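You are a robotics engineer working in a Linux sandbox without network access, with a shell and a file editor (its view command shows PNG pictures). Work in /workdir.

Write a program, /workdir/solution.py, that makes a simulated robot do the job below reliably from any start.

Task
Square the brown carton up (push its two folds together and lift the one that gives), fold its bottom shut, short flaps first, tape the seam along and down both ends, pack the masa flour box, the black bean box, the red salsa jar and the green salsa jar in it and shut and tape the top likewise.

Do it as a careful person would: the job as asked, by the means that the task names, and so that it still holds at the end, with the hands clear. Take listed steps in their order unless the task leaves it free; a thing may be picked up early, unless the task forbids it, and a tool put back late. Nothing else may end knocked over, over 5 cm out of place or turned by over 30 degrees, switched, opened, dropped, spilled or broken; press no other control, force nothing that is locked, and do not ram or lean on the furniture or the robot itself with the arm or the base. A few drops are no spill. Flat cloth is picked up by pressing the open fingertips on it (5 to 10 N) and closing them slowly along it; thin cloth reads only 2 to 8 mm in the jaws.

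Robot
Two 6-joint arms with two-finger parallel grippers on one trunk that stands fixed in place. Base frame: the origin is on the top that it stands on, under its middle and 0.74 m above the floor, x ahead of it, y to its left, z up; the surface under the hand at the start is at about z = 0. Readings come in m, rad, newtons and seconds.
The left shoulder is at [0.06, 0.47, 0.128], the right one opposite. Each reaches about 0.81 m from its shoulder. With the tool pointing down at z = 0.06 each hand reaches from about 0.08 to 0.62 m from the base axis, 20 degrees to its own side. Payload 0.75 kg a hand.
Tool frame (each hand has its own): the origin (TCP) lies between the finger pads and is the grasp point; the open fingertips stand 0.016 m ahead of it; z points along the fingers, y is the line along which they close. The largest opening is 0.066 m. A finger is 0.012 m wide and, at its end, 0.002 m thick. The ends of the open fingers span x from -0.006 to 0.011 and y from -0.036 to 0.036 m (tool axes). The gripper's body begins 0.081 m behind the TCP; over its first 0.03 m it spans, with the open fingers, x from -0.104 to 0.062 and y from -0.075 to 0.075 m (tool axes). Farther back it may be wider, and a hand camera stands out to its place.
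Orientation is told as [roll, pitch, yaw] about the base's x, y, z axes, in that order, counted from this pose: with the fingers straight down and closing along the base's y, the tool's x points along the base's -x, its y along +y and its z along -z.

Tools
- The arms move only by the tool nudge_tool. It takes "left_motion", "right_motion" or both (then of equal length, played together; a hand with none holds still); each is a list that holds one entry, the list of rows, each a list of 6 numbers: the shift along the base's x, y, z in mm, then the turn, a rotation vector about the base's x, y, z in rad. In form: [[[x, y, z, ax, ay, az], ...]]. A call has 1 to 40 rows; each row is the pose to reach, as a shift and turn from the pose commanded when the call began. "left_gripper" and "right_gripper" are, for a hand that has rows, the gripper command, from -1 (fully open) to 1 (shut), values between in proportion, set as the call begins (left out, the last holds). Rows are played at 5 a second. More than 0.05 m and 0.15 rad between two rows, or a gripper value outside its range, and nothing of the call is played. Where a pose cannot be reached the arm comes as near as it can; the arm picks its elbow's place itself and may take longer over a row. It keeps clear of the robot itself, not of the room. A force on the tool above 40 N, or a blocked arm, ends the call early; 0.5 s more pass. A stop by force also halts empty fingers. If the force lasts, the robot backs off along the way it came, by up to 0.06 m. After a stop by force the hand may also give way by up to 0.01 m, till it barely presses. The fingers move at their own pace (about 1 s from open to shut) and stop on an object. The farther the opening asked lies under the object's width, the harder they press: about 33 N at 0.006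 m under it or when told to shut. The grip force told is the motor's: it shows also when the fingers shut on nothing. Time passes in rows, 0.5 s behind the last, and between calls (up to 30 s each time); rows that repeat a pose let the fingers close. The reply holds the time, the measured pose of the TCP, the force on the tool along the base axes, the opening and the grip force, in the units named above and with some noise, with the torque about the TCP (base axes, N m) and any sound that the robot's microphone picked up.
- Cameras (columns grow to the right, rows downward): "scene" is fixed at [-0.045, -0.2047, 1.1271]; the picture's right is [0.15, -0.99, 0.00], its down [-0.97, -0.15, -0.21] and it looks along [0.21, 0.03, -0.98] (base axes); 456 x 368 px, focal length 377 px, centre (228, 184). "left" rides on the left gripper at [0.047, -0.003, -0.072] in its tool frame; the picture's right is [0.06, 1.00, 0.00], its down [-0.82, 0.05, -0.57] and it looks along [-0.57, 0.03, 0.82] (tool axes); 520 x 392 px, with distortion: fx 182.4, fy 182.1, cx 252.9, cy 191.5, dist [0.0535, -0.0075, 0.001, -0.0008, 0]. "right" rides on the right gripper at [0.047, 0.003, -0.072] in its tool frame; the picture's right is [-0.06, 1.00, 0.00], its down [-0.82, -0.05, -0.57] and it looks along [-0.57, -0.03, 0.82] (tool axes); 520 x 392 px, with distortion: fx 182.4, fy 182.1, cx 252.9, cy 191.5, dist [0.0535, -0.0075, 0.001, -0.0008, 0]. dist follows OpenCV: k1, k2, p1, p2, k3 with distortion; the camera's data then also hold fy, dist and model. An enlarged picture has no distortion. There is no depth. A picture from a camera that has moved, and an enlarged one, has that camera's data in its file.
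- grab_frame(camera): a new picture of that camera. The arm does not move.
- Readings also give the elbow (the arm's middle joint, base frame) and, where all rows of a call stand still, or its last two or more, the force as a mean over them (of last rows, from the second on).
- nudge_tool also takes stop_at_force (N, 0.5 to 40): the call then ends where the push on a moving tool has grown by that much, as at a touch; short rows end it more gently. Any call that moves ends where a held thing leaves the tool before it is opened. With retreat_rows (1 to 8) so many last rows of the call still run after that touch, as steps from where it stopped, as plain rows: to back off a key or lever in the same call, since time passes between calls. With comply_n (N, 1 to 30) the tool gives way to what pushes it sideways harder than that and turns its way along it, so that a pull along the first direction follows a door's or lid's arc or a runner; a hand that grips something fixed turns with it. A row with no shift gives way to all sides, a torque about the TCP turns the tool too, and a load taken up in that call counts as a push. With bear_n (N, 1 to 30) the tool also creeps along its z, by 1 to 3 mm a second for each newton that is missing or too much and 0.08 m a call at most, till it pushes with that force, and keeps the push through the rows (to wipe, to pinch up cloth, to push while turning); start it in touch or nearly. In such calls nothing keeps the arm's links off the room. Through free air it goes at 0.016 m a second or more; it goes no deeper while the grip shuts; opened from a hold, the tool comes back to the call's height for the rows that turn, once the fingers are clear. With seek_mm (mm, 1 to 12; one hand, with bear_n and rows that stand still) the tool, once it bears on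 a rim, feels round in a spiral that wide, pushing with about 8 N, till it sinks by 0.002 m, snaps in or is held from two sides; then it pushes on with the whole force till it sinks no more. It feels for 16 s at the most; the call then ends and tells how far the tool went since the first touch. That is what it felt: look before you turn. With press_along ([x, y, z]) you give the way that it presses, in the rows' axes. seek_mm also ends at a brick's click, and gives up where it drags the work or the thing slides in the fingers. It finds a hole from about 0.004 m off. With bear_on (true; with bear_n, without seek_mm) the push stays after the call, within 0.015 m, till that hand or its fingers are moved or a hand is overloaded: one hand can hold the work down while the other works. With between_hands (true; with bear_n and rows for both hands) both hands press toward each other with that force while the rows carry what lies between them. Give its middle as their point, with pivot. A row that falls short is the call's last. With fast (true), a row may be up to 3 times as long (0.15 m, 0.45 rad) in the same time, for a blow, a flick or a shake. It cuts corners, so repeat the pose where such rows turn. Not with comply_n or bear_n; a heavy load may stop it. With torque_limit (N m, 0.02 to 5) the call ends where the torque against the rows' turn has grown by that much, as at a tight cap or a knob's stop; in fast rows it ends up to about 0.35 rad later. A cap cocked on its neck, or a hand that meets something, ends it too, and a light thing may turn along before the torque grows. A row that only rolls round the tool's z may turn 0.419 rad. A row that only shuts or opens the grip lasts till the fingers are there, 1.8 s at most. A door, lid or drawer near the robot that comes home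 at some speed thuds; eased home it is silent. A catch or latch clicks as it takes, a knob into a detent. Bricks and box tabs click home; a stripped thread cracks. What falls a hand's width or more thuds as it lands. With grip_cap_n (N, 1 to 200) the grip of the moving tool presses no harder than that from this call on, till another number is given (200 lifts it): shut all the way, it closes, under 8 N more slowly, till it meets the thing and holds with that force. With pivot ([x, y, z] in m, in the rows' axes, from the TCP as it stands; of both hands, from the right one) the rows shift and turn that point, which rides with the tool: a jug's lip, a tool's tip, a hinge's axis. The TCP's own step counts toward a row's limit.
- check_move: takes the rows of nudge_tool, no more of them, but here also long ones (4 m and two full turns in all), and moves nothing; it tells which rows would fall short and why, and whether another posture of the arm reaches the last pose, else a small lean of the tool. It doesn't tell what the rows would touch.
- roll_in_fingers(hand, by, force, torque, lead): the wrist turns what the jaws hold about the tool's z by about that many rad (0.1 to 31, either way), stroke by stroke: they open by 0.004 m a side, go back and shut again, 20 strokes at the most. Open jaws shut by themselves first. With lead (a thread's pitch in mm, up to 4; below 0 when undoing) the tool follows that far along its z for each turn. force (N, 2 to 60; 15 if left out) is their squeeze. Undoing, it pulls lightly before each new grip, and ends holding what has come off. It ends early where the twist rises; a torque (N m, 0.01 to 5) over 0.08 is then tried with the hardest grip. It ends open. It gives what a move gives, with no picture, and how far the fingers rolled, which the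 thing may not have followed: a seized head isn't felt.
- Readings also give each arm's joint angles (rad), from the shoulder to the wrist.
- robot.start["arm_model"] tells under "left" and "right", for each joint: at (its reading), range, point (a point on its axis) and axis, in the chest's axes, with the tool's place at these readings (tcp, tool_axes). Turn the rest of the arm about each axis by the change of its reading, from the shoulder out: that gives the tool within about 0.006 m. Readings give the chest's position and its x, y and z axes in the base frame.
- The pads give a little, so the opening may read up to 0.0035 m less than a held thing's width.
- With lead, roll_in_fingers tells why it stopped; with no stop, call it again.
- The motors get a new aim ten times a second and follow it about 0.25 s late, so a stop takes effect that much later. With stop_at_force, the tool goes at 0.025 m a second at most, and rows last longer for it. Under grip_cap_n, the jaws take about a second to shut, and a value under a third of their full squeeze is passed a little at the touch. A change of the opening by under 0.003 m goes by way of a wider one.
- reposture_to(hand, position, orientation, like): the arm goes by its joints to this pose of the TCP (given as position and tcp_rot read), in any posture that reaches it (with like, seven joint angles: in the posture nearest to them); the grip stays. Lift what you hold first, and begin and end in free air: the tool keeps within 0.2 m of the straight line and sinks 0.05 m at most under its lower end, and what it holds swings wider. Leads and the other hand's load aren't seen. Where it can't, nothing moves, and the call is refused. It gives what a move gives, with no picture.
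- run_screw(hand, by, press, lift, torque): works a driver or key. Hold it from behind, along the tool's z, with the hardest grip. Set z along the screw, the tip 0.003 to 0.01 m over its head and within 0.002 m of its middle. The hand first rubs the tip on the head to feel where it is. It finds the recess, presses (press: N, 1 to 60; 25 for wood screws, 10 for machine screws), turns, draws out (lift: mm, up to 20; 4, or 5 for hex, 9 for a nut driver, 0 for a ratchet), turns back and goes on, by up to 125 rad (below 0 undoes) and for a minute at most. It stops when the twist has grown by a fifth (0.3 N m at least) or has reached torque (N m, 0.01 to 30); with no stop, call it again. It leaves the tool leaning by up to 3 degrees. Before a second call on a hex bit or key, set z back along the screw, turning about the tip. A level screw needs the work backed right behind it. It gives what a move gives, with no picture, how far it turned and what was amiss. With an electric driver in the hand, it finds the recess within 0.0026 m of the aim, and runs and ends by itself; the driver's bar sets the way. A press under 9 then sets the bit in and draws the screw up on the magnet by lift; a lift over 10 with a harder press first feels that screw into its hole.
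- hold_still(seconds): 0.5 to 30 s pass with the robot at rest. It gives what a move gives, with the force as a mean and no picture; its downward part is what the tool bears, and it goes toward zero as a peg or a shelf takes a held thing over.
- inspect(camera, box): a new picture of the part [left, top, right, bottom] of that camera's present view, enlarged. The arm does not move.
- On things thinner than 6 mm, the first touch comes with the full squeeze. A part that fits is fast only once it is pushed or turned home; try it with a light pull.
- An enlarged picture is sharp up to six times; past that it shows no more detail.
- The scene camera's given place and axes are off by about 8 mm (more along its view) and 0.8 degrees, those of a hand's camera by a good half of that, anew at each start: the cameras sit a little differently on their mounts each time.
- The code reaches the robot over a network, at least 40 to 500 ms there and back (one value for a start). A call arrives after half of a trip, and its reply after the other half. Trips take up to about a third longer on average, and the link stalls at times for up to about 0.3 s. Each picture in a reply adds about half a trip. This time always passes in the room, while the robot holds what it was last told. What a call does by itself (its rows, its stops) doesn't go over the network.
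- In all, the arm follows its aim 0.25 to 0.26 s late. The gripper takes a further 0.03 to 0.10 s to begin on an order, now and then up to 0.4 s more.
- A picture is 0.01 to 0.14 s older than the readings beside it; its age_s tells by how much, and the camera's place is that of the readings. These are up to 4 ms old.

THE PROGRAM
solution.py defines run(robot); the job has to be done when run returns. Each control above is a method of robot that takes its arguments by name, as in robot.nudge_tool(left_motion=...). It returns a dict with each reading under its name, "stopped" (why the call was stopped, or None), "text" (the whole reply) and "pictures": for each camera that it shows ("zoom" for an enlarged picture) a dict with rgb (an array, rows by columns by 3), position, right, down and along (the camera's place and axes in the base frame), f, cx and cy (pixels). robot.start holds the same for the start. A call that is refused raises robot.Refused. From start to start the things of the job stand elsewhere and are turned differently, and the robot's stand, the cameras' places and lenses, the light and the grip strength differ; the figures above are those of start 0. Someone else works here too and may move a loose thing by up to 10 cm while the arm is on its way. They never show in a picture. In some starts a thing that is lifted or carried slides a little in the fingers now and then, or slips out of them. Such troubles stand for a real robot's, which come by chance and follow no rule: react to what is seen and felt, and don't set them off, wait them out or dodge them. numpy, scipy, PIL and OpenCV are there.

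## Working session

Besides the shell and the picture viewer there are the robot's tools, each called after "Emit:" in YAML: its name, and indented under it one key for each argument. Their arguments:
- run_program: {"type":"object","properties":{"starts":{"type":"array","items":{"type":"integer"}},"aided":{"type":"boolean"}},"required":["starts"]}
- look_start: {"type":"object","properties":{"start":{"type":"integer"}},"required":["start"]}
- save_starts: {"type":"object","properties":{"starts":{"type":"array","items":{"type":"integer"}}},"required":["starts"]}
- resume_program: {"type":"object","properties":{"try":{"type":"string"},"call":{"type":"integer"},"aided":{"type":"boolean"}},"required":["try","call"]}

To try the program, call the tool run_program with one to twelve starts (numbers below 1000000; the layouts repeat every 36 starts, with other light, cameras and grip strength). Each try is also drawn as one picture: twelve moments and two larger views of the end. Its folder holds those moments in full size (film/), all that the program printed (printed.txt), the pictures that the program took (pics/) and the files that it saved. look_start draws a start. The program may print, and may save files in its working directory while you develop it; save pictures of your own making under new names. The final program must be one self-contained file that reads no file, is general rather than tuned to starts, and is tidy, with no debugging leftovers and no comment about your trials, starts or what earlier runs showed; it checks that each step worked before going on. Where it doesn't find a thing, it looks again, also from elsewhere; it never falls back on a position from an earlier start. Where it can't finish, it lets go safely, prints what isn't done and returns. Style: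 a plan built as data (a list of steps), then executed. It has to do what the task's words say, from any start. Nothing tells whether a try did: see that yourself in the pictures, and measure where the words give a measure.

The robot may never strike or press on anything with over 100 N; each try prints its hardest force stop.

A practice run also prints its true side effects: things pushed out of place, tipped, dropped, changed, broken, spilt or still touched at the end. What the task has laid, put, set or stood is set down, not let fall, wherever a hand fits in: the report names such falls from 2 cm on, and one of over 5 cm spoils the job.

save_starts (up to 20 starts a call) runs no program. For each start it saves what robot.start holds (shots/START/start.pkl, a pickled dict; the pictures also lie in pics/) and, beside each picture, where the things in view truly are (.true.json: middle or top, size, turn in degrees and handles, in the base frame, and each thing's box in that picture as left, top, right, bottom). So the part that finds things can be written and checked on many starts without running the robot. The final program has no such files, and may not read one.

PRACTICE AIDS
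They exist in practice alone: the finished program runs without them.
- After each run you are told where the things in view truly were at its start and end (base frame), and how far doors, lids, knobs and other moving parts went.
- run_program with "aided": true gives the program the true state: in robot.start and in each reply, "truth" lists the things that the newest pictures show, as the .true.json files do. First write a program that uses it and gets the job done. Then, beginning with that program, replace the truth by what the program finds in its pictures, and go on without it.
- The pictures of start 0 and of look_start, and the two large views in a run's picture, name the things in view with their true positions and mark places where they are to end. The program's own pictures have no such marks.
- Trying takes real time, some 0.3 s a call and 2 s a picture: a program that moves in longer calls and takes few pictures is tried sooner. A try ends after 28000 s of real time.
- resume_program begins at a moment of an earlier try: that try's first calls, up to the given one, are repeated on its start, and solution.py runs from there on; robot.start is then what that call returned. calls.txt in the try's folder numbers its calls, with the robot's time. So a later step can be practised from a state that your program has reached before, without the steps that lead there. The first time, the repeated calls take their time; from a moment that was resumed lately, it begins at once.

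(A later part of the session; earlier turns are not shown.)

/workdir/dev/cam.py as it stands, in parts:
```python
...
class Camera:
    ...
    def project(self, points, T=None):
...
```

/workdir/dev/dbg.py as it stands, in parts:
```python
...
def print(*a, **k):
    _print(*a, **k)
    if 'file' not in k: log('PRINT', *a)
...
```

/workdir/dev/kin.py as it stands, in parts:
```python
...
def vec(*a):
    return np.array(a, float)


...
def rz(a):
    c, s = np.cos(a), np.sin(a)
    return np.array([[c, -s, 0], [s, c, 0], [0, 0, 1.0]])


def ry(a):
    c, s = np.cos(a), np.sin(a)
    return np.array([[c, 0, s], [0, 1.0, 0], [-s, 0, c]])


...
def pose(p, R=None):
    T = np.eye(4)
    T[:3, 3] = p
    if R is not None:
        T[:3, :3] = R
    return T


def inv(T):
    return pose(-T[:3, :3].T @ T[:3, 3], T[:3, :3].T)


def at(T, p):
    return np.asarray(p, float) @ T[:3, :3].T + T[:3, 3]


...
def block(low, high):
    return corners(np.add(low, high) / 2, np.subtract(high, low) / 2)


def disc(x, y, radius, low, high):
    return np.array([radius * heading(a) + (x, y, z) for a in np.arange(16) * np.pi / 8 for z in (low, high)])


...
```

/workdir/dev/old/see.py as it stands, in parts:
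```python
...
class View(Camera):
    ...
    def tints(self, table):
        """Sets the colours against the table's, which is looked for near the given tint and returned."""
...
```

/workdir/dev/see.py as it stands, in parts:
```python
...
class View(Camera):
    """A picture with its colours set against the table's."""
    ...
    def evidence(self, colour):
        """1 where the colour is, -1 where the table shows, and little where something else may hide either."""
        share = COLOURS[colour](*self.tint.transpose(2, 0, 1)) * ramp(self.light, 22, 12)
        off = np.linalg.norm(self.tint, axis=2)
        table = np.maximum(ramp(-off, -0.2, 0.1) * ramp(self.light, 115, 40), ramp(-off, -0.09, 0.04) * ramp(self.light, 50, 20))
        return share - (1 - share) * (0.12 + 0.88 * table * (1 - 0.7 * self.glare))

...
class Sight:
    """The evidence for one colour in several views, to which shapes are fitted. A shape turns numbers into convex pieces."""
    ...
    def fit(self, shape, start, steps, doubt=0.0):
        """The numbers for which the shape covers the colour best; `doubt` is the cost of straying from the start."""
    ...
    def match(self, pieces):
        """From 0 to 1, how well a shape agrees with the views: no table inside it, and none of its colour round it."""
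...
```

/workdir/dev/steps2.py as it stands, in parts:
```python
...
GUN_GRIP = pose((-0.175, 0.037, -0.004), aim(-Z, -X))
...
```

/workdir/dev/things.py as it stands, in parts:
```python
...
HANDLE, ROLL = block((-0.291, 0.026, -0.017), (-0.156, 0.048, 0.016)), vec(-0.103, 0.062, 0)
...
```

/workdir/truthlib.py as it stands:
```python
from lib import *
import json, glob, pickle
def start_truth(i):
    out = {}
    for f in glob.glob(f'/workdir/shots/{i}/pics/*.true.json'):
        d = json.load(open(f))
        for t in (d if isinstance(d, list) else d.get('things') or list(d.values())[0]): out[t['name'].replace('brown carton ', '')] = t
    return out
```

```bash
cd /workdir && cat dev/dbg.py; cat lg.sh mont.py
```

```text
import pickle, os, time, signal, traceback, glob
np.set_printoptions(precision=4, suppress=True, linewidth=170)


def watchdog(wall=2400, cpu=900):
    def bark(*a):
        raise SystemExit('watchdog')
    signal.signal(signal.SIGALRM, bark); signal.alarm(wall)
    signal.signal(signal.SIGPROF, bark); signal.setitimer(signal.ITIMER_PROF, cpu)
watchdog()

TRUTH, COUNT, CLOCK = {}, [0], [0.0]
LOGF = open('log.txt', 'w')
def log(*a):
    print('[%d %.0fs]' % (COUNT[0], CLOCK[0]), *a, file=LOGF, flush=True)
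_print = print
def print(*a, **k):
    _print(*a, **k)
    if 'file' not in k: log('PRINT', *a)
def mm(v): return np.round(np.asarray(v) * 1000, 1).tolist()

_call = Rig.call
def _logged(self, name, **args):
    COUNT[0] += 1
    r = _call(self, name, **args)
    CLOCK[0] = r.get('clock', CLOCK[0])
    for t in r.get('truth') or []:
        TRUTH[t['name'].replace('brown carton ', '')] = dict(t, n=COUNT[0])
    odd = [l for l in r.get('text', '').split('\n') if not l.startswith(('left_', 'right_', 'chest', 'clock')) and 'joints allow' not in l and 'stops so far' not in l]
    if name in ('nudge_tool', 'reposture_to'):
        who = [a for a in self.arms.values() if a.side + '_motion' in args or args.get('hand') == a.side]
        site = [f.name for f in traceback.extract_stack()[:-1] if f.name not in ('_logged', '_checked', 'play', 'wrapped', 'perform', 'run', '<module>')][-3:]
        log('   ', '/'.join(site), *['%s %s err %s F %s gap %.1f' % (a.side[0].upper(), np.round(a.T[:3, 3], 3).tolist(), mm(a.T[:3, 3] - a.aimed[:3, 3]), a.force.tolist(), a.gap * 1000) for a in who], *(['!!', odd] if odd and name == 'nudge_tool' else []))
    return r
Rig.call = _logged

def flatten(o):
    if isinstance(o, Arm): return ('@arm', o.side)
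    if type(o).__module__ == Rig.__module__ and hasattr(o, '__dict__') and not callable(o):
        return ('@obj', type(o).__name__, {k: flatten(v) for k, v in o.__dict__.items()})
    if isinstance(o, dict): return {k: flatten(v) for k, v in o.items()}
    if isinstance(o, list): return [flatten(v) for v in o]
    return o

def inflate(o, rig):
    if isinstance(o, tuple) and o and isinstance(o[0], str):
        if o[0] == '@arm': return rig.arms[o[1]]
        if o[0] == '@obj':
            x = globals()[o[1]].__new__(globals()[o[1]]); x.__dict__.update(inflate(o[2], rig)); return x
    if isinstance(o, dict): return {k: inflate(v, rig) for k, v in o.items()}
    if isinstance(o, list): return [inflate(v, rig) for v in o]
    return o

def save(rig, stage):
    d = dict(arms={s: a.__dict__ for s, a in rig.arms.items()}, n=COUNT[0], truth=TRUTH, stage=stage,
             rig=flatten({k: v for k, v in rig.__dict__.items() if k not in ('robot', 'arms', 'left', 'right')}))
    pickle.dump(d, open('ck%d.pkl' % COUNT[0], 'wb'))

def restore(robot, run, n):
    d = pickle.load(open(glob.glob('/workdir/runs/%s*/ck%d.pkl' % (run, n))[0], 'rb'))
    rig = Job.__new__(Job); rig.robot = robot; rig.arms = {}
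    for s in SIDES:
        rig.arms[s] = Arm.__new__(Arm); rig.arms[s].__dict__.update(d['arms'][s])
    rig.left, rig.right = rig.arms['left'], rig.arms['right']
    rig.__dict__.update(inflate(d['rig'], rig)); COUNT[0] = d['n']
    TRUTH.update(d['truth'])
    return rig, d['stage']

_play = Rig.play
def _checked(self, joints, gaps=None):
    for a, js in joints.items():
        sp = self.space(a)
        o = self.other(a)
        worst = np.full(len(sp.names) + 1, 9.0)
        for i, q in enumerate(js):
            if o in joints: sp.other = balls(o.side, joints[o][min(i, len(joints[o]) - 1)], o.load)
            worst = np.minimum(worst, sp.gaps(q))
        bad = {n: round(w * 1000) for n, w in zip(sp.names + ['arm'], worst) if w < (0.004 if n != 'table' else -0.004) and n != 'carton'}
        jump = np.abs(np.diff([a.goal] + list(js), axis=0)).max()
        if jump > 0.45: bad['JUMP'] = round(jump, 2)
        names = [f.name for f in traceback.extract_stack()]
        if {'pick', 'carry'} & set(names): bad = {n: w for n, w in bad.items() if w > -10 and n != 'table' and w < 0}
        if 'square_up' in names: bad.pop('table', 0)
        if {'take_gun', 'put_gun_back'} & set(names): bad = {n: w for n, w in bad.items() if n not in ('gun', 'handle', 'table')}
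        if bad.get('arm', -99) > -10: del bad['arm']
        if bad: log('   ~~', '/'.join([f.name for f in traceback.extract_stack()[:-1] if f.name not in ('wrapped', 'perform', 'run', '<module>')][-3:]), a.side, bad)
    return _play(self, joints, gaps)
Rig.play = _checked

def fresh(k): return TRUTH.get(k, {}).get('n', -99) > COUNT[0] - 4
def angles():
    return ' '.join('%s=%.0f' % (k.replace(' flap', '').replace(' bottom', 'B').replace(' top', 'T').replace(' wall', 'W'), t['now']) for k, t in sorted(TRUTH.items()) if 'now' in t and fresh(k) and abs(t['now']) > 1.5)
def gun_truth():
    g = TRUTH['red tape gun']; c = np.array(g['centre']); R = rz(np.radians(g['yaw']))
    return pose(vec(c[0], c[1], 0.03) + R @ vec(0.141, -0.055, 0), R)
def carton_truth():
    g = lambda k: np.array(TRUTH[k]['centre'])
    u = g('left wall') - g('right wall')
    return vec(*((g('left wall') + g('right wall')) / 2), np.degrees(wrap(2 * bearing(u)) / 2))

_match = Sight.match
MATCH = []
def _m(self, pieces):
    v = _match(self, pieces); MATCH.append(round(float(v), 2)); return v
Sight.match = _m

def spy(name, say):
    inner = getattr(Job, name)
    def wrapped(job, *a, **k):
        del MATCH[:]; t0 = time.process_time(); out = 'raised'
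        try:
            out = inner(job, *a, **k)
            return out
        finally:
            try: text = say(job, *a)
            except Exception as e: text = '(%s)' % type(e).__name__
            log('SEE', name, out, MATCH, 'cpu %.1f' % (time.process_time() - t0), text)
    setattr(Job, name, wrapped)
def good_text(job, names):
    out = []
    for n in names:
        x = ground(job.places[n]); t = TRUTH.get(n)
        out.append('%s %s' % (n[:5], np.round(x, 3).tolist()) + (' err %s %.1f' % (mm(x[:2] - t['centre'][:2]), 0 if n in JARS else np.degrees(wrap(2 * (x[2] - rad(t['yaw']))) / 2)) if t else ''))
    return '; '.join(out)
def gun_text(job, *a):
    G = job.places['gun']; s = str(np.round(ground(G), 3).tolist())
    if 'red tape gun' in TRUTH:
        E = inv(gun_truth()) @ G; s += ' err at grip %s %.1f' % (mm(at(E, GUN_GRIP[:3, 3]) - GUN_GRIP[:3, 3]), np.degrees(bearing(E[:, 0])))
    return s
def carton_text(job, *a):
    x = ground(job.carton); s = '%s %.1f flaps %s' % (mm(x[:2]), np.degrees(x[2]), [round(v) for v in job.flaps.values()])
    if 'left wall' in TRUTH: s += ' TRUE %s %s' % (np.round(carton_truth() * (1000, 1000, 1000, 1), 1).tolist(), angles())
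    return s
def blank_text(job, *a):
    s = str(np.round(job.blank, 3).tolist())
    if 'back wall' in TRUTH:
        w = TRUTH['back wall']; ax = -np.array(w['axis']); s += ' TRUE %s' % np.round(vec(*(np.array(w['centre']) + 0.075 * np.cross(Z, ax))[:2], bearing(ax)), 3).tolist()
    return s
def grip_text(job, *a):
    H = job.gun_grip; s = 'grip %s alpha %.1f' % (mm(H[:3, 3]), np.degrees(np.arctan2(-H[2, 2], H[0, 2])))
    if fresh('red tape gun'):
        g = TRUTH['red tape gun']; T = inv(job.right.T @ inv(H))
        s += ' TRUE handle (-234, 37, 0)~%s centre (-141, 55, 0)~%s' % (mm(at(T, g['handles'][0])), mm(at(T, g['centre'])))
    return s
spy('find_goods', lambda job, *a: good_text(job, [n for n in GOODS if n in job.places]))
spy('see_good', lambda job, arm, n: good_text(job, [n]))
spy('see_packed', lambda job, n, foot: n + (' true off %s tilt %s' % (mm(TRUTH[n]['centre'] - foot - GOODS[n][1][2] / 2 * Z), TRUTH[n].get('tilt')) if n in TRUTH else ''))
spy('find_gun', gun_text); spy('see_gun', gun_text); spy('see_gun_grip', grip_text)
spy('find_blank', blank_text); spy('still_there', blank_text)
spy('find_tube', lambda job, *a: '%s %s' % (np.round(job.tube, 3), angles()))
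spy('see_carton', carton_text)
for _, steps in PLAN:
    for i, st in enumerate(steps):
        if st[0].__name__ == 'see_carton': steps[i] = (Job.see_carton,)

_perform = perform
def dev_run(robot, resume=None, until=None, attempts=2):
    global ATTEMPTS
    ATTEMPTS = attempts
    for t in robot.start.get('truth') or []:
        TRUTH[t['name'].replace('brown carton ', '')] = t
    job, first = restore(robot, *resume) if resume else (Job(robot), 0)
    for i, (what, steps) in list(enumerate(PLAN))[first:until]:
        save(job, i); log('STAGE', i, what, 'cpu %.0f' % time.process_time())
        if not _perform(job, what, steps):
            print('Not done:', what, COUNT[0]); return job
    save(job, i + 1); log('END'); _print('ok', COUNT[0], CLOCK[0])
    return job
#!/bin/bash
# lg.sh run-glob [grep pattern] : log of a dev run
for d in $(ls -d /workdir/runs/$1*); do echo "== $d"; grep -E "${2:-SEE|STAGE|PRINT|!!|~~}" $d/log.txt | cut -c1-${3:-200}; done
#!/usr/bin/env python3
"""mont.py run pattern cols width [first:last:step] -> tmp/m.png"""
import sys, glob, cv2, numpy as np, os
run = sorted(glob.glob(f'/workdir/runs/{sys.argv[1]}*'))[-1] if sys.argv[1]!='last' else sorted(glob.glob('/workdir/runs/*'))[-1]
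fs=[]
for pat in sys.argv[2].split(','):
    fs += glob.glob(f'{run}/pics/*{pat}*.png') if not pat.startswith('/') else glob.glob(f'{run}{pat}')
fs=sorted(set(fs), key=lambda f:(int(''.join(c for c in os.path.basename(f).split('_')[0] if c.isdigit()) or 0),f))
cols, w = int(sys.argv[3]), int(sys.argv[4])
if len(sys.argv) > 5:
    a=sys.argv[5]
    if ':' in a: fs = fs[slice(*[int(x) if x else None for x in a.split(':')])]
    elif '-' in a:
        lo,hi=map(int,a.split('-')); fs=[f for f in fs if lo<=int(os.path.basename(f).split('_')[0])<=hi]
    else: fs=[f for f in fs if int(os.path.basename(f).split('_')[0]) in map(int,a.split(','))]
h = int(w * 0.78)
ims = []
for f in fs:
    im = cv2.resize(cv2.imread(f), (w, h), interpolation=cv2.INTER_AREA)
    cv2.putText(im, os.path.basename(f)[:-4], (3, 14), 0, 0.5, (0, 0, 255), 1)
    ims.append(im)
while len(ims) % cols: ims.append(np.zeros((h, w, 3), np.uint8))
cv2.imwrite('/workdir/tmp/m.png', np.vstack([np.hstack(ims[i:i + cols]) for i in range(0, len(ims), cols)]))
print(run, len(fs))
```

```bash
cd /workdir && cat dev/old/e30.py; ./lg.sh 062 'STAGE|SEE|PRINT|dab|guide' 190 | head -90
```

```text
def run(robot):
    watchdog(800)
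    rig, (C, H) = begin(robot, 37, 207)
    L, R = rig.left, rig.right; f, s = C[:3, 0], C[:3, 1]; spot = C[:3, 3]
    go = taper(rig, C, H)
    rig.boxes['carton'] = (C, vec(0.108, 0.078, 0.055))
    T = shift(L.aimed, 0.015 * Z); rig.move(L, L.pressing(T, -17 * Z), speed=0.05); show(L)
    Yc = lambda x: 0.0065 - 0.022 * x
    last = [None]
    def hop(x, z, lean, a, F):
        n = vec(np.cos(D(a)), np.sin(D(a))) * 0.006
        for dy, more in ((0, 0), (-0.007, 1), (0.007, 1)):
            y = Yc(x) + dy
            up = (x + n[0], y, z + n[1], lean)
            go(*([last[0]] if last[0] else []), up, (x, y, z, lean, F + more, a), speed=0.06); last[0] = up
            if 'rip' in rig.heard: return
    go((0.14, 0.004, 0.07, -5), (0.135, 0.004, 0.003, -15), speed=0.1); rig.settle(R)
    for z in (0.003, 0.016, 0.028, 0.041): hop(0.12, z, -15, 0, 4)
    go(last[0], (0.126, 0.004, 0.058, -10), (0.12, 0.004, 0.075, -5), (0.098, 0.004, 0.073, -5)); last[0] = None
    xs = 0.09625 - 0.0175 * np.arange(12)
    for x in xs[:5]: hop(x, 0.066, -5, 90, 5)
    peek(rig, spot + 0.05 * Z, 0.17)
    save(rig, extra=(C, H))
    rig.move(L, shift(T, 0.008 * Z), speed=0.05)
    rig.move(L, shift(L.aimed, 0.03 * Z + 0.01 * s), shift(L.aimed, 0.07 * Z + 0.18 * s))
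    for x in xs[5:]: hop(x, 0.066, np.interp(x, (-0.1, 0.02), (30, -5)), 90, 5)
    way = [tips(at(C, vec(0.05, 0, 0.054 + h)), aim(-Z, -f)) for h in (0.05, 0.01, -0.001)]; way[-1] = L.pressing(way[-1], -14 * Z)
    rig.travel(L, *way); rig.move(L, *way[1:], speed=0.05); show(L)
    y = Yc(-0.11)
    go(last[0], (-0.1, y, 0.075, 35), (-0.126, y, 0.072, 50), (-0.127, y, 0.045, 55)); last[0] = None
    for z in (0.041, 0.028, 0.016, 0.003): hop(-0.12, z, 55, 180, 4)
    go((-0.135, y, 0, 55), (-0.145, y, 0, 30), (-0.16, y, 0, 15));  go((-0.16, y - 0.12, 0.05, 15))
    rig.move(L, way[0])
    rig.boxes['carton'] = (C, vec(0.125, 0.095, 0.07))
    watch(rig, L, at(C, vec(0.26, 0.16, 0.10)), at(C, vec(0.1, 0, 0.03))); peek(rig, at(C, vec(0.09, 0, 0.03)), 0.08, 'left')
    peek(rig, spot + 0.05 * Z, 0.13)
    save(rig, extra=(C, H))
== /workdir/runs/062_start0
[179 0s] STAGE 6 shut the bottom cpu 0
[186 390s] SEE see_carton None [0.96] cpu 1.3 [231.9, 9.8] 25.3 flaps [45, 51, 0, 2] TRUE [230.5, 9.5, 127.0, 25.2] backW=88 leftB=48 leftW=92 rightB=49 rightW=92
[206 446s] SEE see_carton None [0.91] cpu 1.0 [242.0, -11.0] 26.0 flaps [91, 92, 96, 97] TRUE [240.5, -11.5, 125.0, 25.7] backB=90 backT=15 backW=88 frontB=90 frontT=3 leftB=90 leftW=92 righ
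[206 446s] STAGE 7 tape the bottom cpu 3
[209 453s] SEE see_gun True [0.72, 0.88] cpu 0.1 [0.278, -0.576, -1.521] err at grip [-2.6, -1.8, 0.0] -0.1
[216 468s] SEE see_gun_grip None [] cpu 0.0 grip [-175.0, 37.0, -4.0] alpha 90.0 TRUE handle (-234, 37, 0)~[-231.3, 36.3, 3.8] centre (-141, 55, 0)~[-137.5, 54.2, 1.9]
[217 473s]     tape/guide/move R [0.437, 0.082, 0.286] err [1.9, 1.4, -4.6] F [-16.2, -13.0, -6.5] gap 21.7
[220 478s]     lay/dab/move R [0.431, 0.078, 0.283] err [1.3, 0.1, -7.1] F [-15.9, -12.5, -6.2] gap 21.8
[221 481s]     lay/dab/move R [0.434, 0.073, 0.287] err [2.0, -0.5, -7.1] F [-16.0, -12.0, -6.8] gap 21.8
[222 484s]     lay/dab/move R [0.43, 0.083, 0.28] err [3.5, -1.7, -6.0] F [-6.6, -6.3, -4.8] gap 21.8
[223 487s]     lay/dab/move R [0.432, 0.077, 0.301] err [2.3, -0.6, -7.0] F [-14.5, -13.9, -7.3] gap 21.8
[224 489s]     lay/dab/move R [0.434, 0.073, 0.305] err [2.4, -1.0, -7.0] F [-15.7, -14.1, -6.8] gap 21.8 !! ['heard: rip']
[225 492s]     lay/dab/move R [0.433, 0.077, 0.319] err [3.1, -0.5, -6.1] F [-16.0, -13.8, -8.3] gap 21.8
[226 494s]     lay/dab/move R [0.436, 0.073, 0.322] err [3.5, -0.7, -7.0] F [-16.2, -14.1, -8.7] gap 21.8
[227 497s]     lay/dab/move R [0.43, 0.083, 0.315] err [3.1, -0.9, -6.9] F [-15.3, -13.8, -8.7] gap 21.8
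[227 497s] PRINT Could not tape the bottom: the tape does not stick.
[231 501s] SEE see_gun_grip None [] cpu 0.0 grip [-175.0, 37.0, -4.0] alpha 90.0 TRUE handle (-234, 37, 0)~[-224.6, 33.7, 8.4] centre (-141, 55, 0)~[-132.5, 53.1, -2.9]
[237 515s] SEE see_gun False [0.69] cpu 0.2 [0.278, -0.576, -1.521] err at grip [-9.1, -0.2, 0.0] 0.9
[237 515s] PRINT Could not back off: the tape gun does not lie in its place.
[240 518s] SEE see_gun False [0.69] cpu 0.1 [0.278, -0.576, -1.521] err at grip [-9.1, -0.2, 0.0] 0.9
[245 529s] SEE find_gun True [0.89, 0.78] cpu 0.3 [0.277, -0.586, -1.525] err at grip [0.6, -0.8, 0.0] 0.6
[248 533s] SEE see_gun True [0.71, 0.88] cpu 0.2 [0.276, -0.583, -1.527] err at grip [-2.3, -1.7, 0.0] 0.5
[254 547s] SEE see_gun_grip None [] cpu 0.0 grip [-175.0, 37.0, -4.0] alpha 90.0 TRUE handle (-234, 37, 0)~[-232.1, 37.8, 2.0] centre (-141, 55, 0)~[-139.2, 54.7, 0.1]
[255 552s]     tape/guide/move R [0.435, 0.081, 0.285] err [0.2, 0.8, -5.3] F [-16.1, -13.2, -7.8] gap 21.9
[257 556s]     lay/dab/move R [0.431, 0.078, 0.29] err [1.6, -0.4, -0.5] F [-15.0, -12.9, -6.0] gap 21.9
[258 558s]     lay/dab/move R [0.434, 0.073, 0.294] err [1.8, -0.7, -0.5] F [-15.6, -12.2, -7.4] gap 21.9
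[259 561s]     lay/dab/move R [0.43, 0.083, 0.286] err [2.8, -1.1, -0.9] F [-16.3, -13.5, -7.1] gap 21.9
[260 564s]     lay/dab/move R [0.431, 0.077, 0.325] err [1.3, -1.4, -0.9] F [-13.4, -11.9, -7.7] gap 21.9
[261 567s]     lay/dab/move R [0.433, 0.073, 0.329] err [1.4, -1.0, 0.0] F [-16.4, -13.8, -7.8] gap 21.9
[262 569s]     lay/dab/move R [0.43, 0.083, 0.321] err [2.9, -1.2, -0.6] F [-15.2, -14.1, -7.9] gap 21.9
[262 569s] PRINT Could not tape the bottom: the tape does not stick.
[264 572s] PRINT Could not back off: the right arm cannot reach [0.429 0.084 0.351].
[264 572s] PRINT Not done: tape the bottom 264
```

```bash
cd /workdir && cat dry.py; ls runs | tail -12; ls runs/062_start0 runs/062_start0/pics | head -60
```

```text
#!/usr/bin/env python3
"""dry.py [layouts...]: kinematic dry run with ideal motion and true perception; reports reach and clearance."""
import sys, os, pickle, numpy as np, json, glob, traceback, collections, re
os.makedirs('/workdir/tmp/dry', exist_ok=True); os.chdir('/workdir/tmp/dry')
src = ''.join(open('/workdir/dev/' + f).read() for f in open('/workdir/dev/parts.txt').read().split() + ['dbg.py'])
src = src.replace("raise Trouble('the short flaps are not shut')", 'pass')
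open('/workdir/tmp/dry_src', 'w').write(src)
exec(compile(src, '/workdir/tmp/dry_src', 'exec'))
def start_truth(i):
    out = {}
    for f in glob.glob(f'/workdir/shots/{i}/pics/*.true.json'):
        for t in json.load(open(f))['things']: out[t['name'].replace('brown carton ', '')] = t
    return out
EV, SEEN = [], {}
def log(*a):
    if '~~' in a[0] or a[0] == 'PRINT': EV.append((STAGE[0],) + a)
STAGE = [0]
def call(self, name, **args):
    COUNT[0] += 1
    for a in self.arms.values():
        a.raw = a.goal - a.offset; a.told = fk(a.side, a.raw)
    CLOCK[0] += 0.9 + 0.2 * len((args.get('left_motion') or args.get('right_motion') or [[0] * 5])[0])
    return {'text': 'rip snap', 'stopped': None}
Rig.call = call
Rig.look = lambda *a: None
Arm.pressing = lambda self, T, *a: T
check_held = check_gun = lambda *a: None
JIT = float(os.environ.get('JIT', 0))
def find_goods(job, views):
    for n in GOODS:
        if n not in job.places: job.note_good(n, vec(*T0[n]['centre'][:2], rad(T0[n]['yaw'])))
    return True
def find_gun(job, views):
    g = T0['red tape gun']; R = rz(rad(g['yaw']))
    job.note_gun(pose(vec(*g['centre'][:2], 0.03) + R @ vec(0.141, -0.055, 0), R)); return True
def find_blank(job, views):
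    if job.blank is None:
        k = [k for k in ('back wall', 'back top flap', 'back bottom flap') if k in T0][0]; w = T0[k]
        ax = -np.array(w['axis']) if k == 'back wall' else np.cross(w['axis'], Z) * (1 if 'top' in k else -1)
        x = vec(*(np.array(w['centre']) + 0.075 * np.cross(Z, ax) + ax * {'back wall': 0, 'back top flap': -0.089}.get(k, 0.089))[:2], bearing(ax))
    else: x = job.blank + JIT * RNG.uniform(-1, 1, 3) * (0.01, 0.015, 0.1)
    job.blank = x; job.note('carton', flat(x), blank_shape(x), flat(x), (0.126, 0.181, 0.011, 0)); return True
def find_tube(job, views, guess):
    job.note_tube(guess + (JIT * RNG.uniform(-1, 1, 4) * (0.015, 0.03, 0.1, 0) if guess is job.tube else 0)); return True
def see_carton(job, watchers=None):
    job.carton_views(job.pieces['carton'], job.arms.values() if watchers is None else watchers)
    if watchers is None:
        x = ground(job.carton); x[:2] = SPOT[:2]; x[2] = SPOT[2] if x[2] < 0.8 else x[2]
        job.note_carton(flat(x + JIT * RNG.uniform(-1, 1, 3) * (0.01, 0.012, 0.06), job.carton[2, 3]), job.flaps.values())
def see_packed(job, n, foot): job.packed.append(n); return True
Job.find_goods, Job.find_gun, Job.find_blank, Job.find_tube, Job.see_carton, Job.see_packed = find_goods, find_gun, find_blank, find_tube, see_carton, see_packed
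Job.still_there = Job.see_good = Job.see_gun = Job.see_gun_grip = lambda *a: True
def leaflet(job):
    t = T0['carton leaflet']; n = rz(rad(t['yaw'])) @ vec(0, -np.cos(0.6), np.sin(0.6))
    sheet = sheet_pose(np.array(t['centre']), n) @ pose((0, 0, 0.03))
    job.boxes['leaflet'] = (sheet, vec(0.215, 0.16, 0.03, 0))
def locate_sheet(*a): return None
class Stop(Exception): pass
def adjust(*a): raise Stop
class Robot:
    class Refused(Exception): pass
for i in [int(a) for a in sys.argv[1:]] or range(18):
    T0 = start_truth(i); RNG = np.random.default_rng(i + int(os.environ.get('SEED', 0)))
    robot = Robot(); robot.start = pickle.load(open('/workdir/shots/%d/start.pkl' % i, 'rb'))
    job = Job(robot); del EV[:]; COUNT[0] = CLOCK[0] = 0; times = []
    for k, (what, steps) in enumerate(PLAN):
        STAGE[0] = k; times.append(round(CLOCK[0]))
        try:
            for step, *args in steps:
                (Job.see_carton if step.__name__ == 'wrapped' else step)(job, *args)
        except Stop: leaflet(job)
        except Trouble as e:
            EV.append((k, 'TROUBLE', str(e), [(f.name, f.line[:60]) for f in traceback.extract_tb(e.__traceback__)[1:3]])); break
    worst = {}
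    for e in EV:
        if '~~' in e[1]:
            for n, w in e[4].items():
                if n in GOODS and e[2].split('/')[-2] in ('pick', 'carry') or n == 'table' and w > -30 and e[0] < 4 or n in ('gun', 'handle') and ('take_gun' in e[2] or 'put_gun' in e[2]): continue
                key = (e[0], e[2].split('/')[-2] + '/' + e[2].split('/')[-1][:4], e[3][0], n); worst[key] = (max if n == 'JUMP' else min)(worst.get(key, w), w)
    print(i, 'calls', COUNT[0], 'time', round(CLOCK[0]), ' '.join('%d:%s:%s:%s=%s' % (*k, v) for k, v in worst.items() if SEEN.get(k) != v), *[e for e in EV if e[1] == 'TROUBLE'])
    SEEN.update(worst)
print(times)
057_start0
058_start0
059_start1
059_start12
059_start2
059_start5
059_start7
059_start9
060_start0
060_start9
061_start0
062_start0
runs/062_start0:
calls.txt
ck179.pkl
ck206.pkl
film
film.png
log.txt
pics
printed.txt
solution.py

runs/062_start0/pics:
223_zoom.json
223_zoom.png
224_zoom.json
224_zoom.png
225_zoom.json
225_zoom.png
247_zoom.json
247_zoom.png
248_zoom.json
248_zoom.png
250_zoom.json
250_zoom.png
251_zoom.json
251_zoom.png
259_zoom.json
259_zoom.png
275_zoom.json
275_zoom.png
280_zoom.json
280_zoom.png
281_zoom.json
281_zoom.png
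283_zoom.json
283_zoom.png
284_zoom.json
284_zoom.png
287_zoom.json
287_zoom.png
289_zoom.json
289_zoom.png
292_zoom.json
292_zoom.png
293_zoom.json
293_zoom.png
299_zoom.json
299_zoom.png
```

```bash
cd /workdir && ./mont.py 062 zoom 3 520 259,275,299; grep -n "def taper" -A22 dev/old/*.py dev/xh.py | head -60
```

```text
/workdir/runs/062_start0 3
dev/old/tp.py:1:def taper(rig, C, H):
dev/old/tp.py-2-    R = rig.right; f, s = C[:3, 0], C[:3, 1]
dev/old/tp.py-3-    QUIET.update(['carton', 'red tape gun', 'carton leaflet'])
dev/old/tp.py-4-    R.burden = vec(-0.06, 0, 0, 0.45)
dev/old/tp.py-5-    def g(x, y, z, lean, F=0, a=90, tilt=0, yaw=0):
dev/old/tp.py-6-        n = f * np.cos(D(a)) + Z * np.sin(D(a))
dev/old/tp.py-7-        G = gun_at(at(C, vec(x, y, z)) - F * 0.001 * (n @ f) * f, -f, D(lean))
dev/old/tp.py-8-        G[:3, :3] = rz(D(yaw)) @ rot(-f, D(tilt)) @ G[:3, :3]
dev/old/tp.py-9-        return R.pressing(G @ H, -F * n, inv(H)[:3, 3])
dev/old/tp.py-10-    def go(*w, speed=0.04, spin=0.4, say=True):
dev/old/tp.py-11-        rig.move(R, *[g(*p) for p in w], speed=speed, spin=spin); G = inv(C) @ R.T @ inv(H)
dev/old/tp.py-12-        if say or "rip" in rig.heard: print(COUNT[0], np.round(w[-1], 3).tolist(), np.round(G[:3, 3] * 1000, 1), 'tilt %.1f' % np.degrees(G[2, 2]), R.force, R.gap)
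dev/old/tp.py-13-    return go
dev/old/tp.py-14-def where(rig, C, H):
dev/old/tp.py-15-    G = inv(C) @ rig.right.T @ inv(H); return np.round(G[:3, 3] * 1000, 1)
```

View /workdir/tmp/m.png

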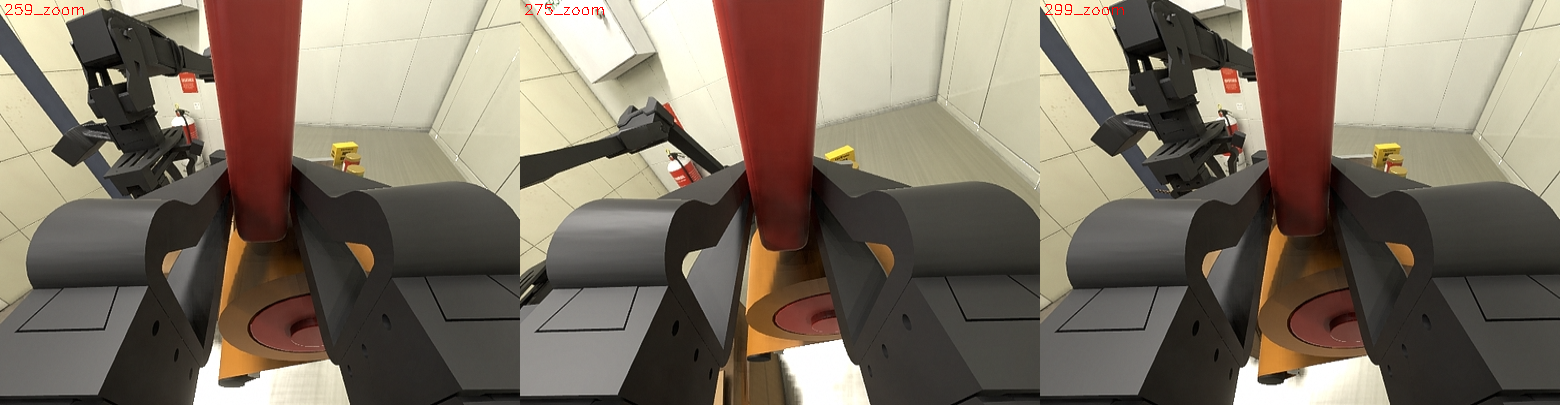

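```bash
cd /workdir && cat lib.py | head -30; cat runs/062_start0/pics/259_zoom.json | head -c 900; echo; ls runs/062_start0/pics/*.true.json 2>/dev/null | head -2; grep -n "" runs/062_start0/calls.txt | sed -n '232,236p'
```

```text
"""Offline access to the solution's parts."""
import os, signal, pickle, time
_src = ''.join(open('/workdir/dev/' + f).read() for f in open('/workdir/dev/parts.txt').read().split())
open('/workdir/tmp/lib_src', 'w').write(_src)
exec(compile(_src, '/workdir/tmp/lib_src', 'exec'))
np.set_printoptions(precision=4, suppress=True, linewidth=170); D = np.radians
{"position": [0.3781, -0.1675, 0.3601], "right": [0.8989, 0.4355, -0.0481], "down": [0.2398, -0.581, -0.7778], "along": [-0.3666, 0.6877, -0.6267], "f": 190.7, "cx": 253.0, "cy": 192.1, "age_s": 0.016}
232:232 507.4 s nudge_tool
233:233 511.6 s nudge_tool
234:234 513.3 s nudge_tool
235:235 514.9 s nudge_tool
236:236 515.3 s inspect
```

```bash
cd /workdir && cat > tmp/grip1.py <<'E'
import sys; sys.path.insert(0,'/workdir')
from lib import *
import json
d = pickle.load(open('runs/062_start0/ck206.pkl','rb'))
M = d['rig']['mounts']['right'] @ d['arms']['right']['lens']; tints = d['rig']['tints']
def load(n):
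    pic = json.load(open(f'runs/062_start0/pics/{n}_zoom.json')); pic['rgb'] = cv2.imread(f'runs/062_start0/pics/{n}_zoom.png')[..., ::-1].copy()
    v = View(pic, tints['right']); v.T = M; return v
HUB = disc(*ROLL[:2], 0.037, 0.023, 0.025)
def grip_of(x): return pose(GUN_GRIP[:3,3] + vec(x[0],0,x[1]), ry(x[2]) @ GUN_GRIP[:3,:3])
def shape(x): return at(inv(grip_of(x)), np.array([np.resize(block((-0.25,0.026,-0.017),(-0.156,0.048,0.016)),(32,3)), HUB]))
ims=[]
for n in (259,275,299):
    v = load(n); s = Sight([v],'red')
    x = s.fit(shape,(0,0,0),(0.004,0.003,0.05))
    T = inv(grip_of(x))
    print(n, x*(1000,1000,57.3), s.match(shape(x)))
    # where the true points would be in the nominal frame
    B = GUN_GRIP @ T
    print('   handle', at(B,(-0.234,0.037,0))*1000, 'centre', at(B,(-0.141,0.055,0))*1000, 'roller', at(B,(0,0,0))*1000)
    im = cv2.resize(v.rgb[...,::-1].copy(), None, fx=2, fy=2)
    for P,c in ((shape(x),(0,255,0)),(shape((0,0,0)),(255,255,0))):
        for p in P: cv2.polylines(im,[cv2.convexHull((v.project(p)*2+0.5).astype(np.int32))],True,c,1)
    for k in (-0.024,0.024):
        cv2.circle(im, tuple((v.project(at(T,(0,-0.012,k)))*2+.5).astype(int).tolist()),3,(255,0,255),1)
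        cv2.polylines(im,[(v.project(at(T,disc(*ROLL[:2],0.053,k,k)))*2+.5).astype(np.int32)],True,(255,0,255),1)
    e = cv2.resize(((s.maps[0]+1)*127).astype(np.uint8),None,fx=2,fy=2)
    ims.append(np.vstack([im[300:,330:760], cv2.cvtColor(e,cv2.COLOR_GRAY2BGR)[300:,330:760]]))
cv2.imwrite('tmp/m.png', np.hstack(ims))
E
python3 tmp/grip1.py
```

```text
259 [-10.5411   4.295   -0.4631] 0.870214
   handle [-223.4597   37.       -3.9034] centre [-130.4628   55.       -4.655 ] roller [10.5326  0.     -5.7945]
275 [-15.5837   7.9906  -4.6109] 0.8000955
   handle [-218.5966   37.       -4.4878] centre [-125.8975   55.      -11.9633] roller [ 14.6462   0.     -23.2972]
299 [-15.2958  10.1555   0.5516] 0.87596303
   handle [-218.6429   37.      -10.5759] centre [-125.6472   55.       -9.6807] roller [15.3463  0.     -8.3235]
```

View /workdir/tmp/m.png

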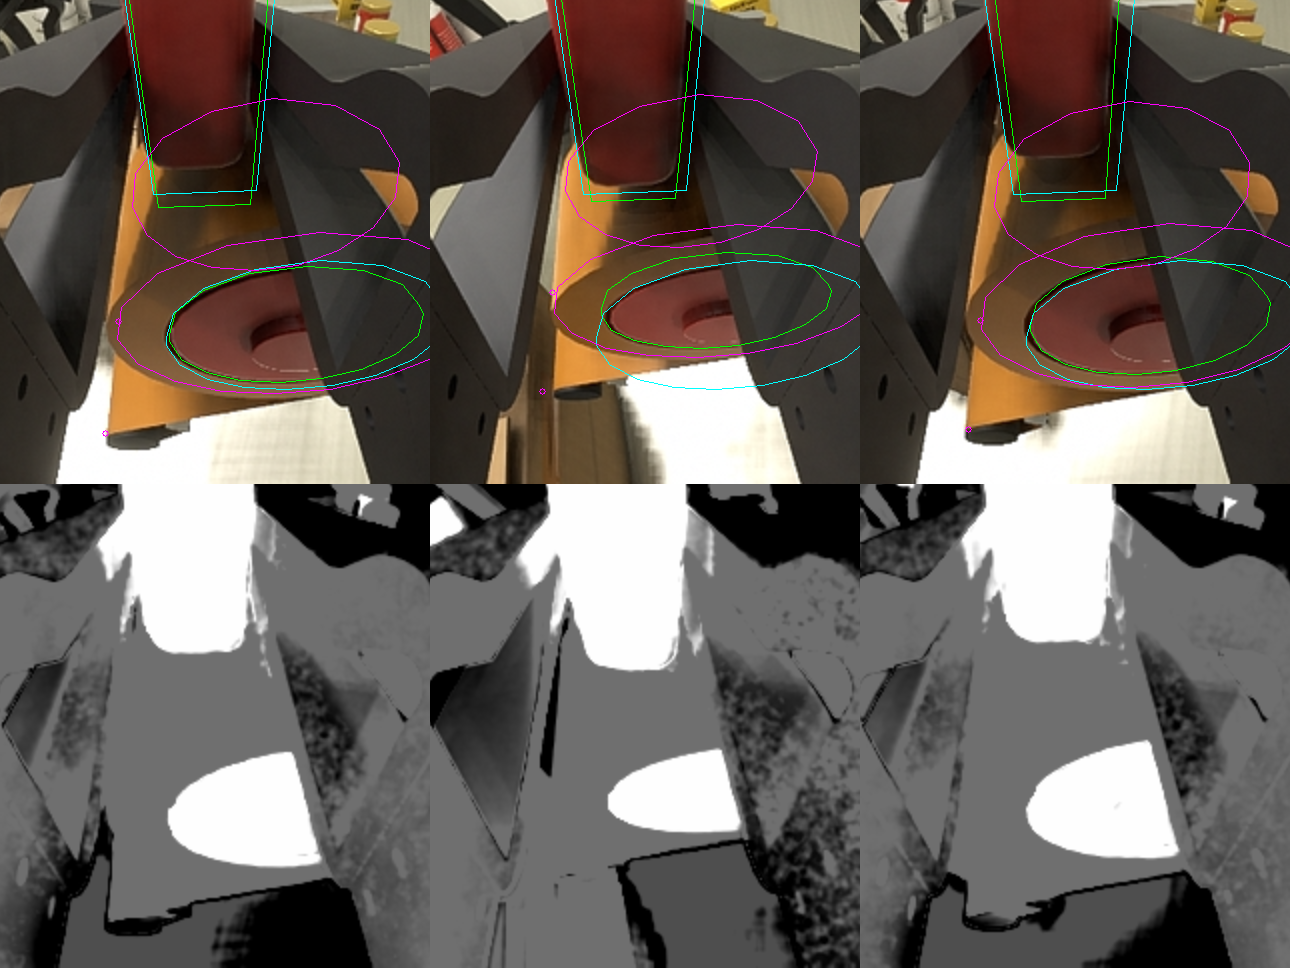

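```bash
cd /workdir && cat > tmp/grip2.py <<'E'
import sys; sys.path.insert(0,'/workdir')
from lib import *
from truthlib import *
import json
print(start_truth(0)['red tape gun'])
d = pickle.load(open('runs/062_start0/ck206.pkl','rb'))
M = d['rig']['mounts']['right'] @ d['arms']['right']['lens']; tints = d['rig']['tints']
def load(n):
    pic = json.load(open(f'runs/062_start0/pics/{n}_zoom.json')); pic['rgb'] = cv2.imread(f'runs/062_start0/pics/{n}_zoom.png')[..., ::-1].copy()
    v = View(pic, tints['right']); v.T = M; return v
def grip_of(x): return pose(GUN_GRIP[:3,3] + vec(x[0],0,x[1]), ry(x[2]) @ GUN_GRIP[:3,:3])
def shape(x, end=-0.163, r=0.037, k=0.025, w=0.011): return at(inv(grip_of(x)), np.array([np.resize(block((-0.25,0.037-w,-0.017),(end,0.037+w,0.016)),(32,3)), disc(*ROLL[:2], r, k-0.0005, k)]))
TR = {259:((-231.3,3.8),(-137.5,1.9)),275:((-224.6,8.4),(-132.5,-2.9)),299:((-232.1,2.0),(-139.2,0.1))}
S={}
for n in TR:
    v = load(n); s = S[n] = Sight([v],'red'); s.maps[0] += s.maps[0].clip(0) - v.evidence('red or orange').clip(0)
    (ha,hk),(ca,ck)=TR[n]; al=np.arctan2(ck-hk,ca-ha)
    B = pose(vec(ca,55,ck)/1000, ry(-al)) @ pose((0.141,-0.055,0))
    H = inv(B) @ GUN_GRIP; x = vec(H[0,3]+0.175, H[2,3]+0.004, al)
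    y = s.fit(lambda y: shape(x,*y), (-0.163,0.037,0.025,0.011), (0.003,0.002,0.002,0.001))
    print(n,'true x',x*(1000,1000,57.3),'model',y*1000, 'roller', at(B,(0,0,0))*1000)
for par in ((-0.163,0.037,0.025,0.011),(-0.165,0.0355,0.024,0.0115)):
  for n,s in S.items():
    x = s.fit(lambda x: shape(x,*par),(0,0,0),(0.004,0.003,0.05)); B = GUN_GRIP @ inv(grip_of(x))
    print(n, x*(1000,1000,57.3), round(s.match(shape(x,*par)),2), 'roller', at(B,(0,0,0))*1000)
E
python3 tmp/grip2.py
```

```text
{'name': 'red tape gun', 'centre': [0.328, -0.435, 0.029], 'size': [0.307, 0.125, 0.058], 'yaw': -87.0, 'tilt': 0, 'foot_top_z': [0.0, 0.058], 'handles': [[0.305, -0.343, 0.029]]}
259 true x [-3.3728 -2.6582 -1.1605] model [-170.9491   37.332    21.0234   10.7866] roller [ 3.4711  0.     -0.9555]
275 true x [-8.0497 -2.2674 -6.9953] model [-170.9451   35.2468   21.3627   11.2745] roller [  7.4506   0.     -20.0709]
299 true x [-1.7087 -0.8312 -1.1717] model [-170.1388   37.4546   21.0985   10.6116] roller [ 1.7705  0.     -2.7831]
259 [-1.7724  2.3506 -0.108 ] 0.86 roller [ 1.7752  0.     -2.6837]
275 [-15.6627   7.6708  -4.8955] 0.79 roller [ 14.654   0.    -23.927]
299 [ 0.5771  3.0287 -0.6837] 0.87 roller [-0.578   0.     -5.1099]
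259 [-2.8139  2.0487  0.2111] 0.88 roller [ 2.8055  0.     -1.3936]
275 [-15.751    6.6238  -4.7646] 0.81 roller [ 14.874    0.     -22.4578]
299 [-4.1843  6.22    1.0958] 0.88 roller [ 4.194   0.     -2.7931]
```

```bash
cd /workdir && cat >> tmp/grip2.py <<'E'
print()
def grip_of(x): return pose(GUN_GRIP[:3,3] + vec(x[0],0,x[1]), (rz(x[3]) if len(x)>3 else np.eye(3)) @ ry(x[2]) @ GUN_GRIP[:3,:3])
ims=[]
for par in ((-0.171,0.037,0.021,0.011),(-0.169,0.037,0.022,0.011)):
 for steps in ((0.004,0.003,0.05),(0.004,0.003,0.05,0.01)):
  for n,s in S.items():
    x = s.fit(lambda x: shape(x,*par),np.zeros(len(steps)),steps); B = GUN_GRIP @ inv(grip_of(x))
    print(n, x*(1000,1000,57.3,57.3)[:len(x)], round(s.match(shape(x,*par)),2), 'roller', at(B,(0,0,0))*1000)
    if len(steps)==4 and par[0]==-0.171:
        v=s.views[0]; im = cv2.resize(v.rgb[...,::-1].copy(), None, fx=2, fy=2)
        for p in shape(x,*par): cv2.polylines(im,[cv2.convexHull((v.project(p)*2+0.5).astype(np.int32))],True,(0,255,0),1)
        for k in (-0.024,0.024): cv2.circle(im, tuple((v.project(at(inv(grip_of(x)),(0,-0.012,k)))*2+.5).astype(int).tolist()),3,(255,0,255),1)
        ims.append(im[:,330:760])
cv2.imwrite('tmp/m.png', np.hstack(ims))
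E
python3 tmp/grip2.py | tail -12
```

```text
259 [-8.335   1.0487  0.1514] 0.87 roller [ 8.3265  0.     -0.5643]
275 [-15.8659   2.4453  -5.4687] 0.8 roller [ 15.1455   0.     -20.6408]
299 [-6.2201  2.4123 -0.0244] 0.88 roller [ 6.2207  0.     -2.4895]
259 [-11.9325   4.6862   1.6627  -2.1488] 0.92 roller [13.129   7.0345  0.7741]
275 [-15.6407   3.4388  -3.6258  -2.9018] 0.93 roller [ 16.92     9.6977 -15.5979]
299 [-11.3235   7.0017   1.7253  -1.7219] 0.92 roller [12.3565  5.6149 -1.3602]
259 [-5.368   0.2179 -0.3061] 0.87 roller [ 5.3856  0.     -1.1814]
275 [-15.9222   3.9984  -5.3138] 0.8 roller [ 15.102    0.     -21.6784]
299 [-5.5363  3.098   0.0132] 0.88 roller [ 5.536   0.     -3.0563]
259 [-9.8694  4.5818  1.8494 -2.1444] 0.92 roller [11.0462  6.9429  1.4247]
275 [-15.4781   4.0669  -4.0746  -2.8463] 0.93 roller [ 16.5901   9.5035 -17.7142]
299 [-9.0304  6.8097  1.5333 -1.7528] 0.92 roller [10.0848  5.6458 -1.8569]
```

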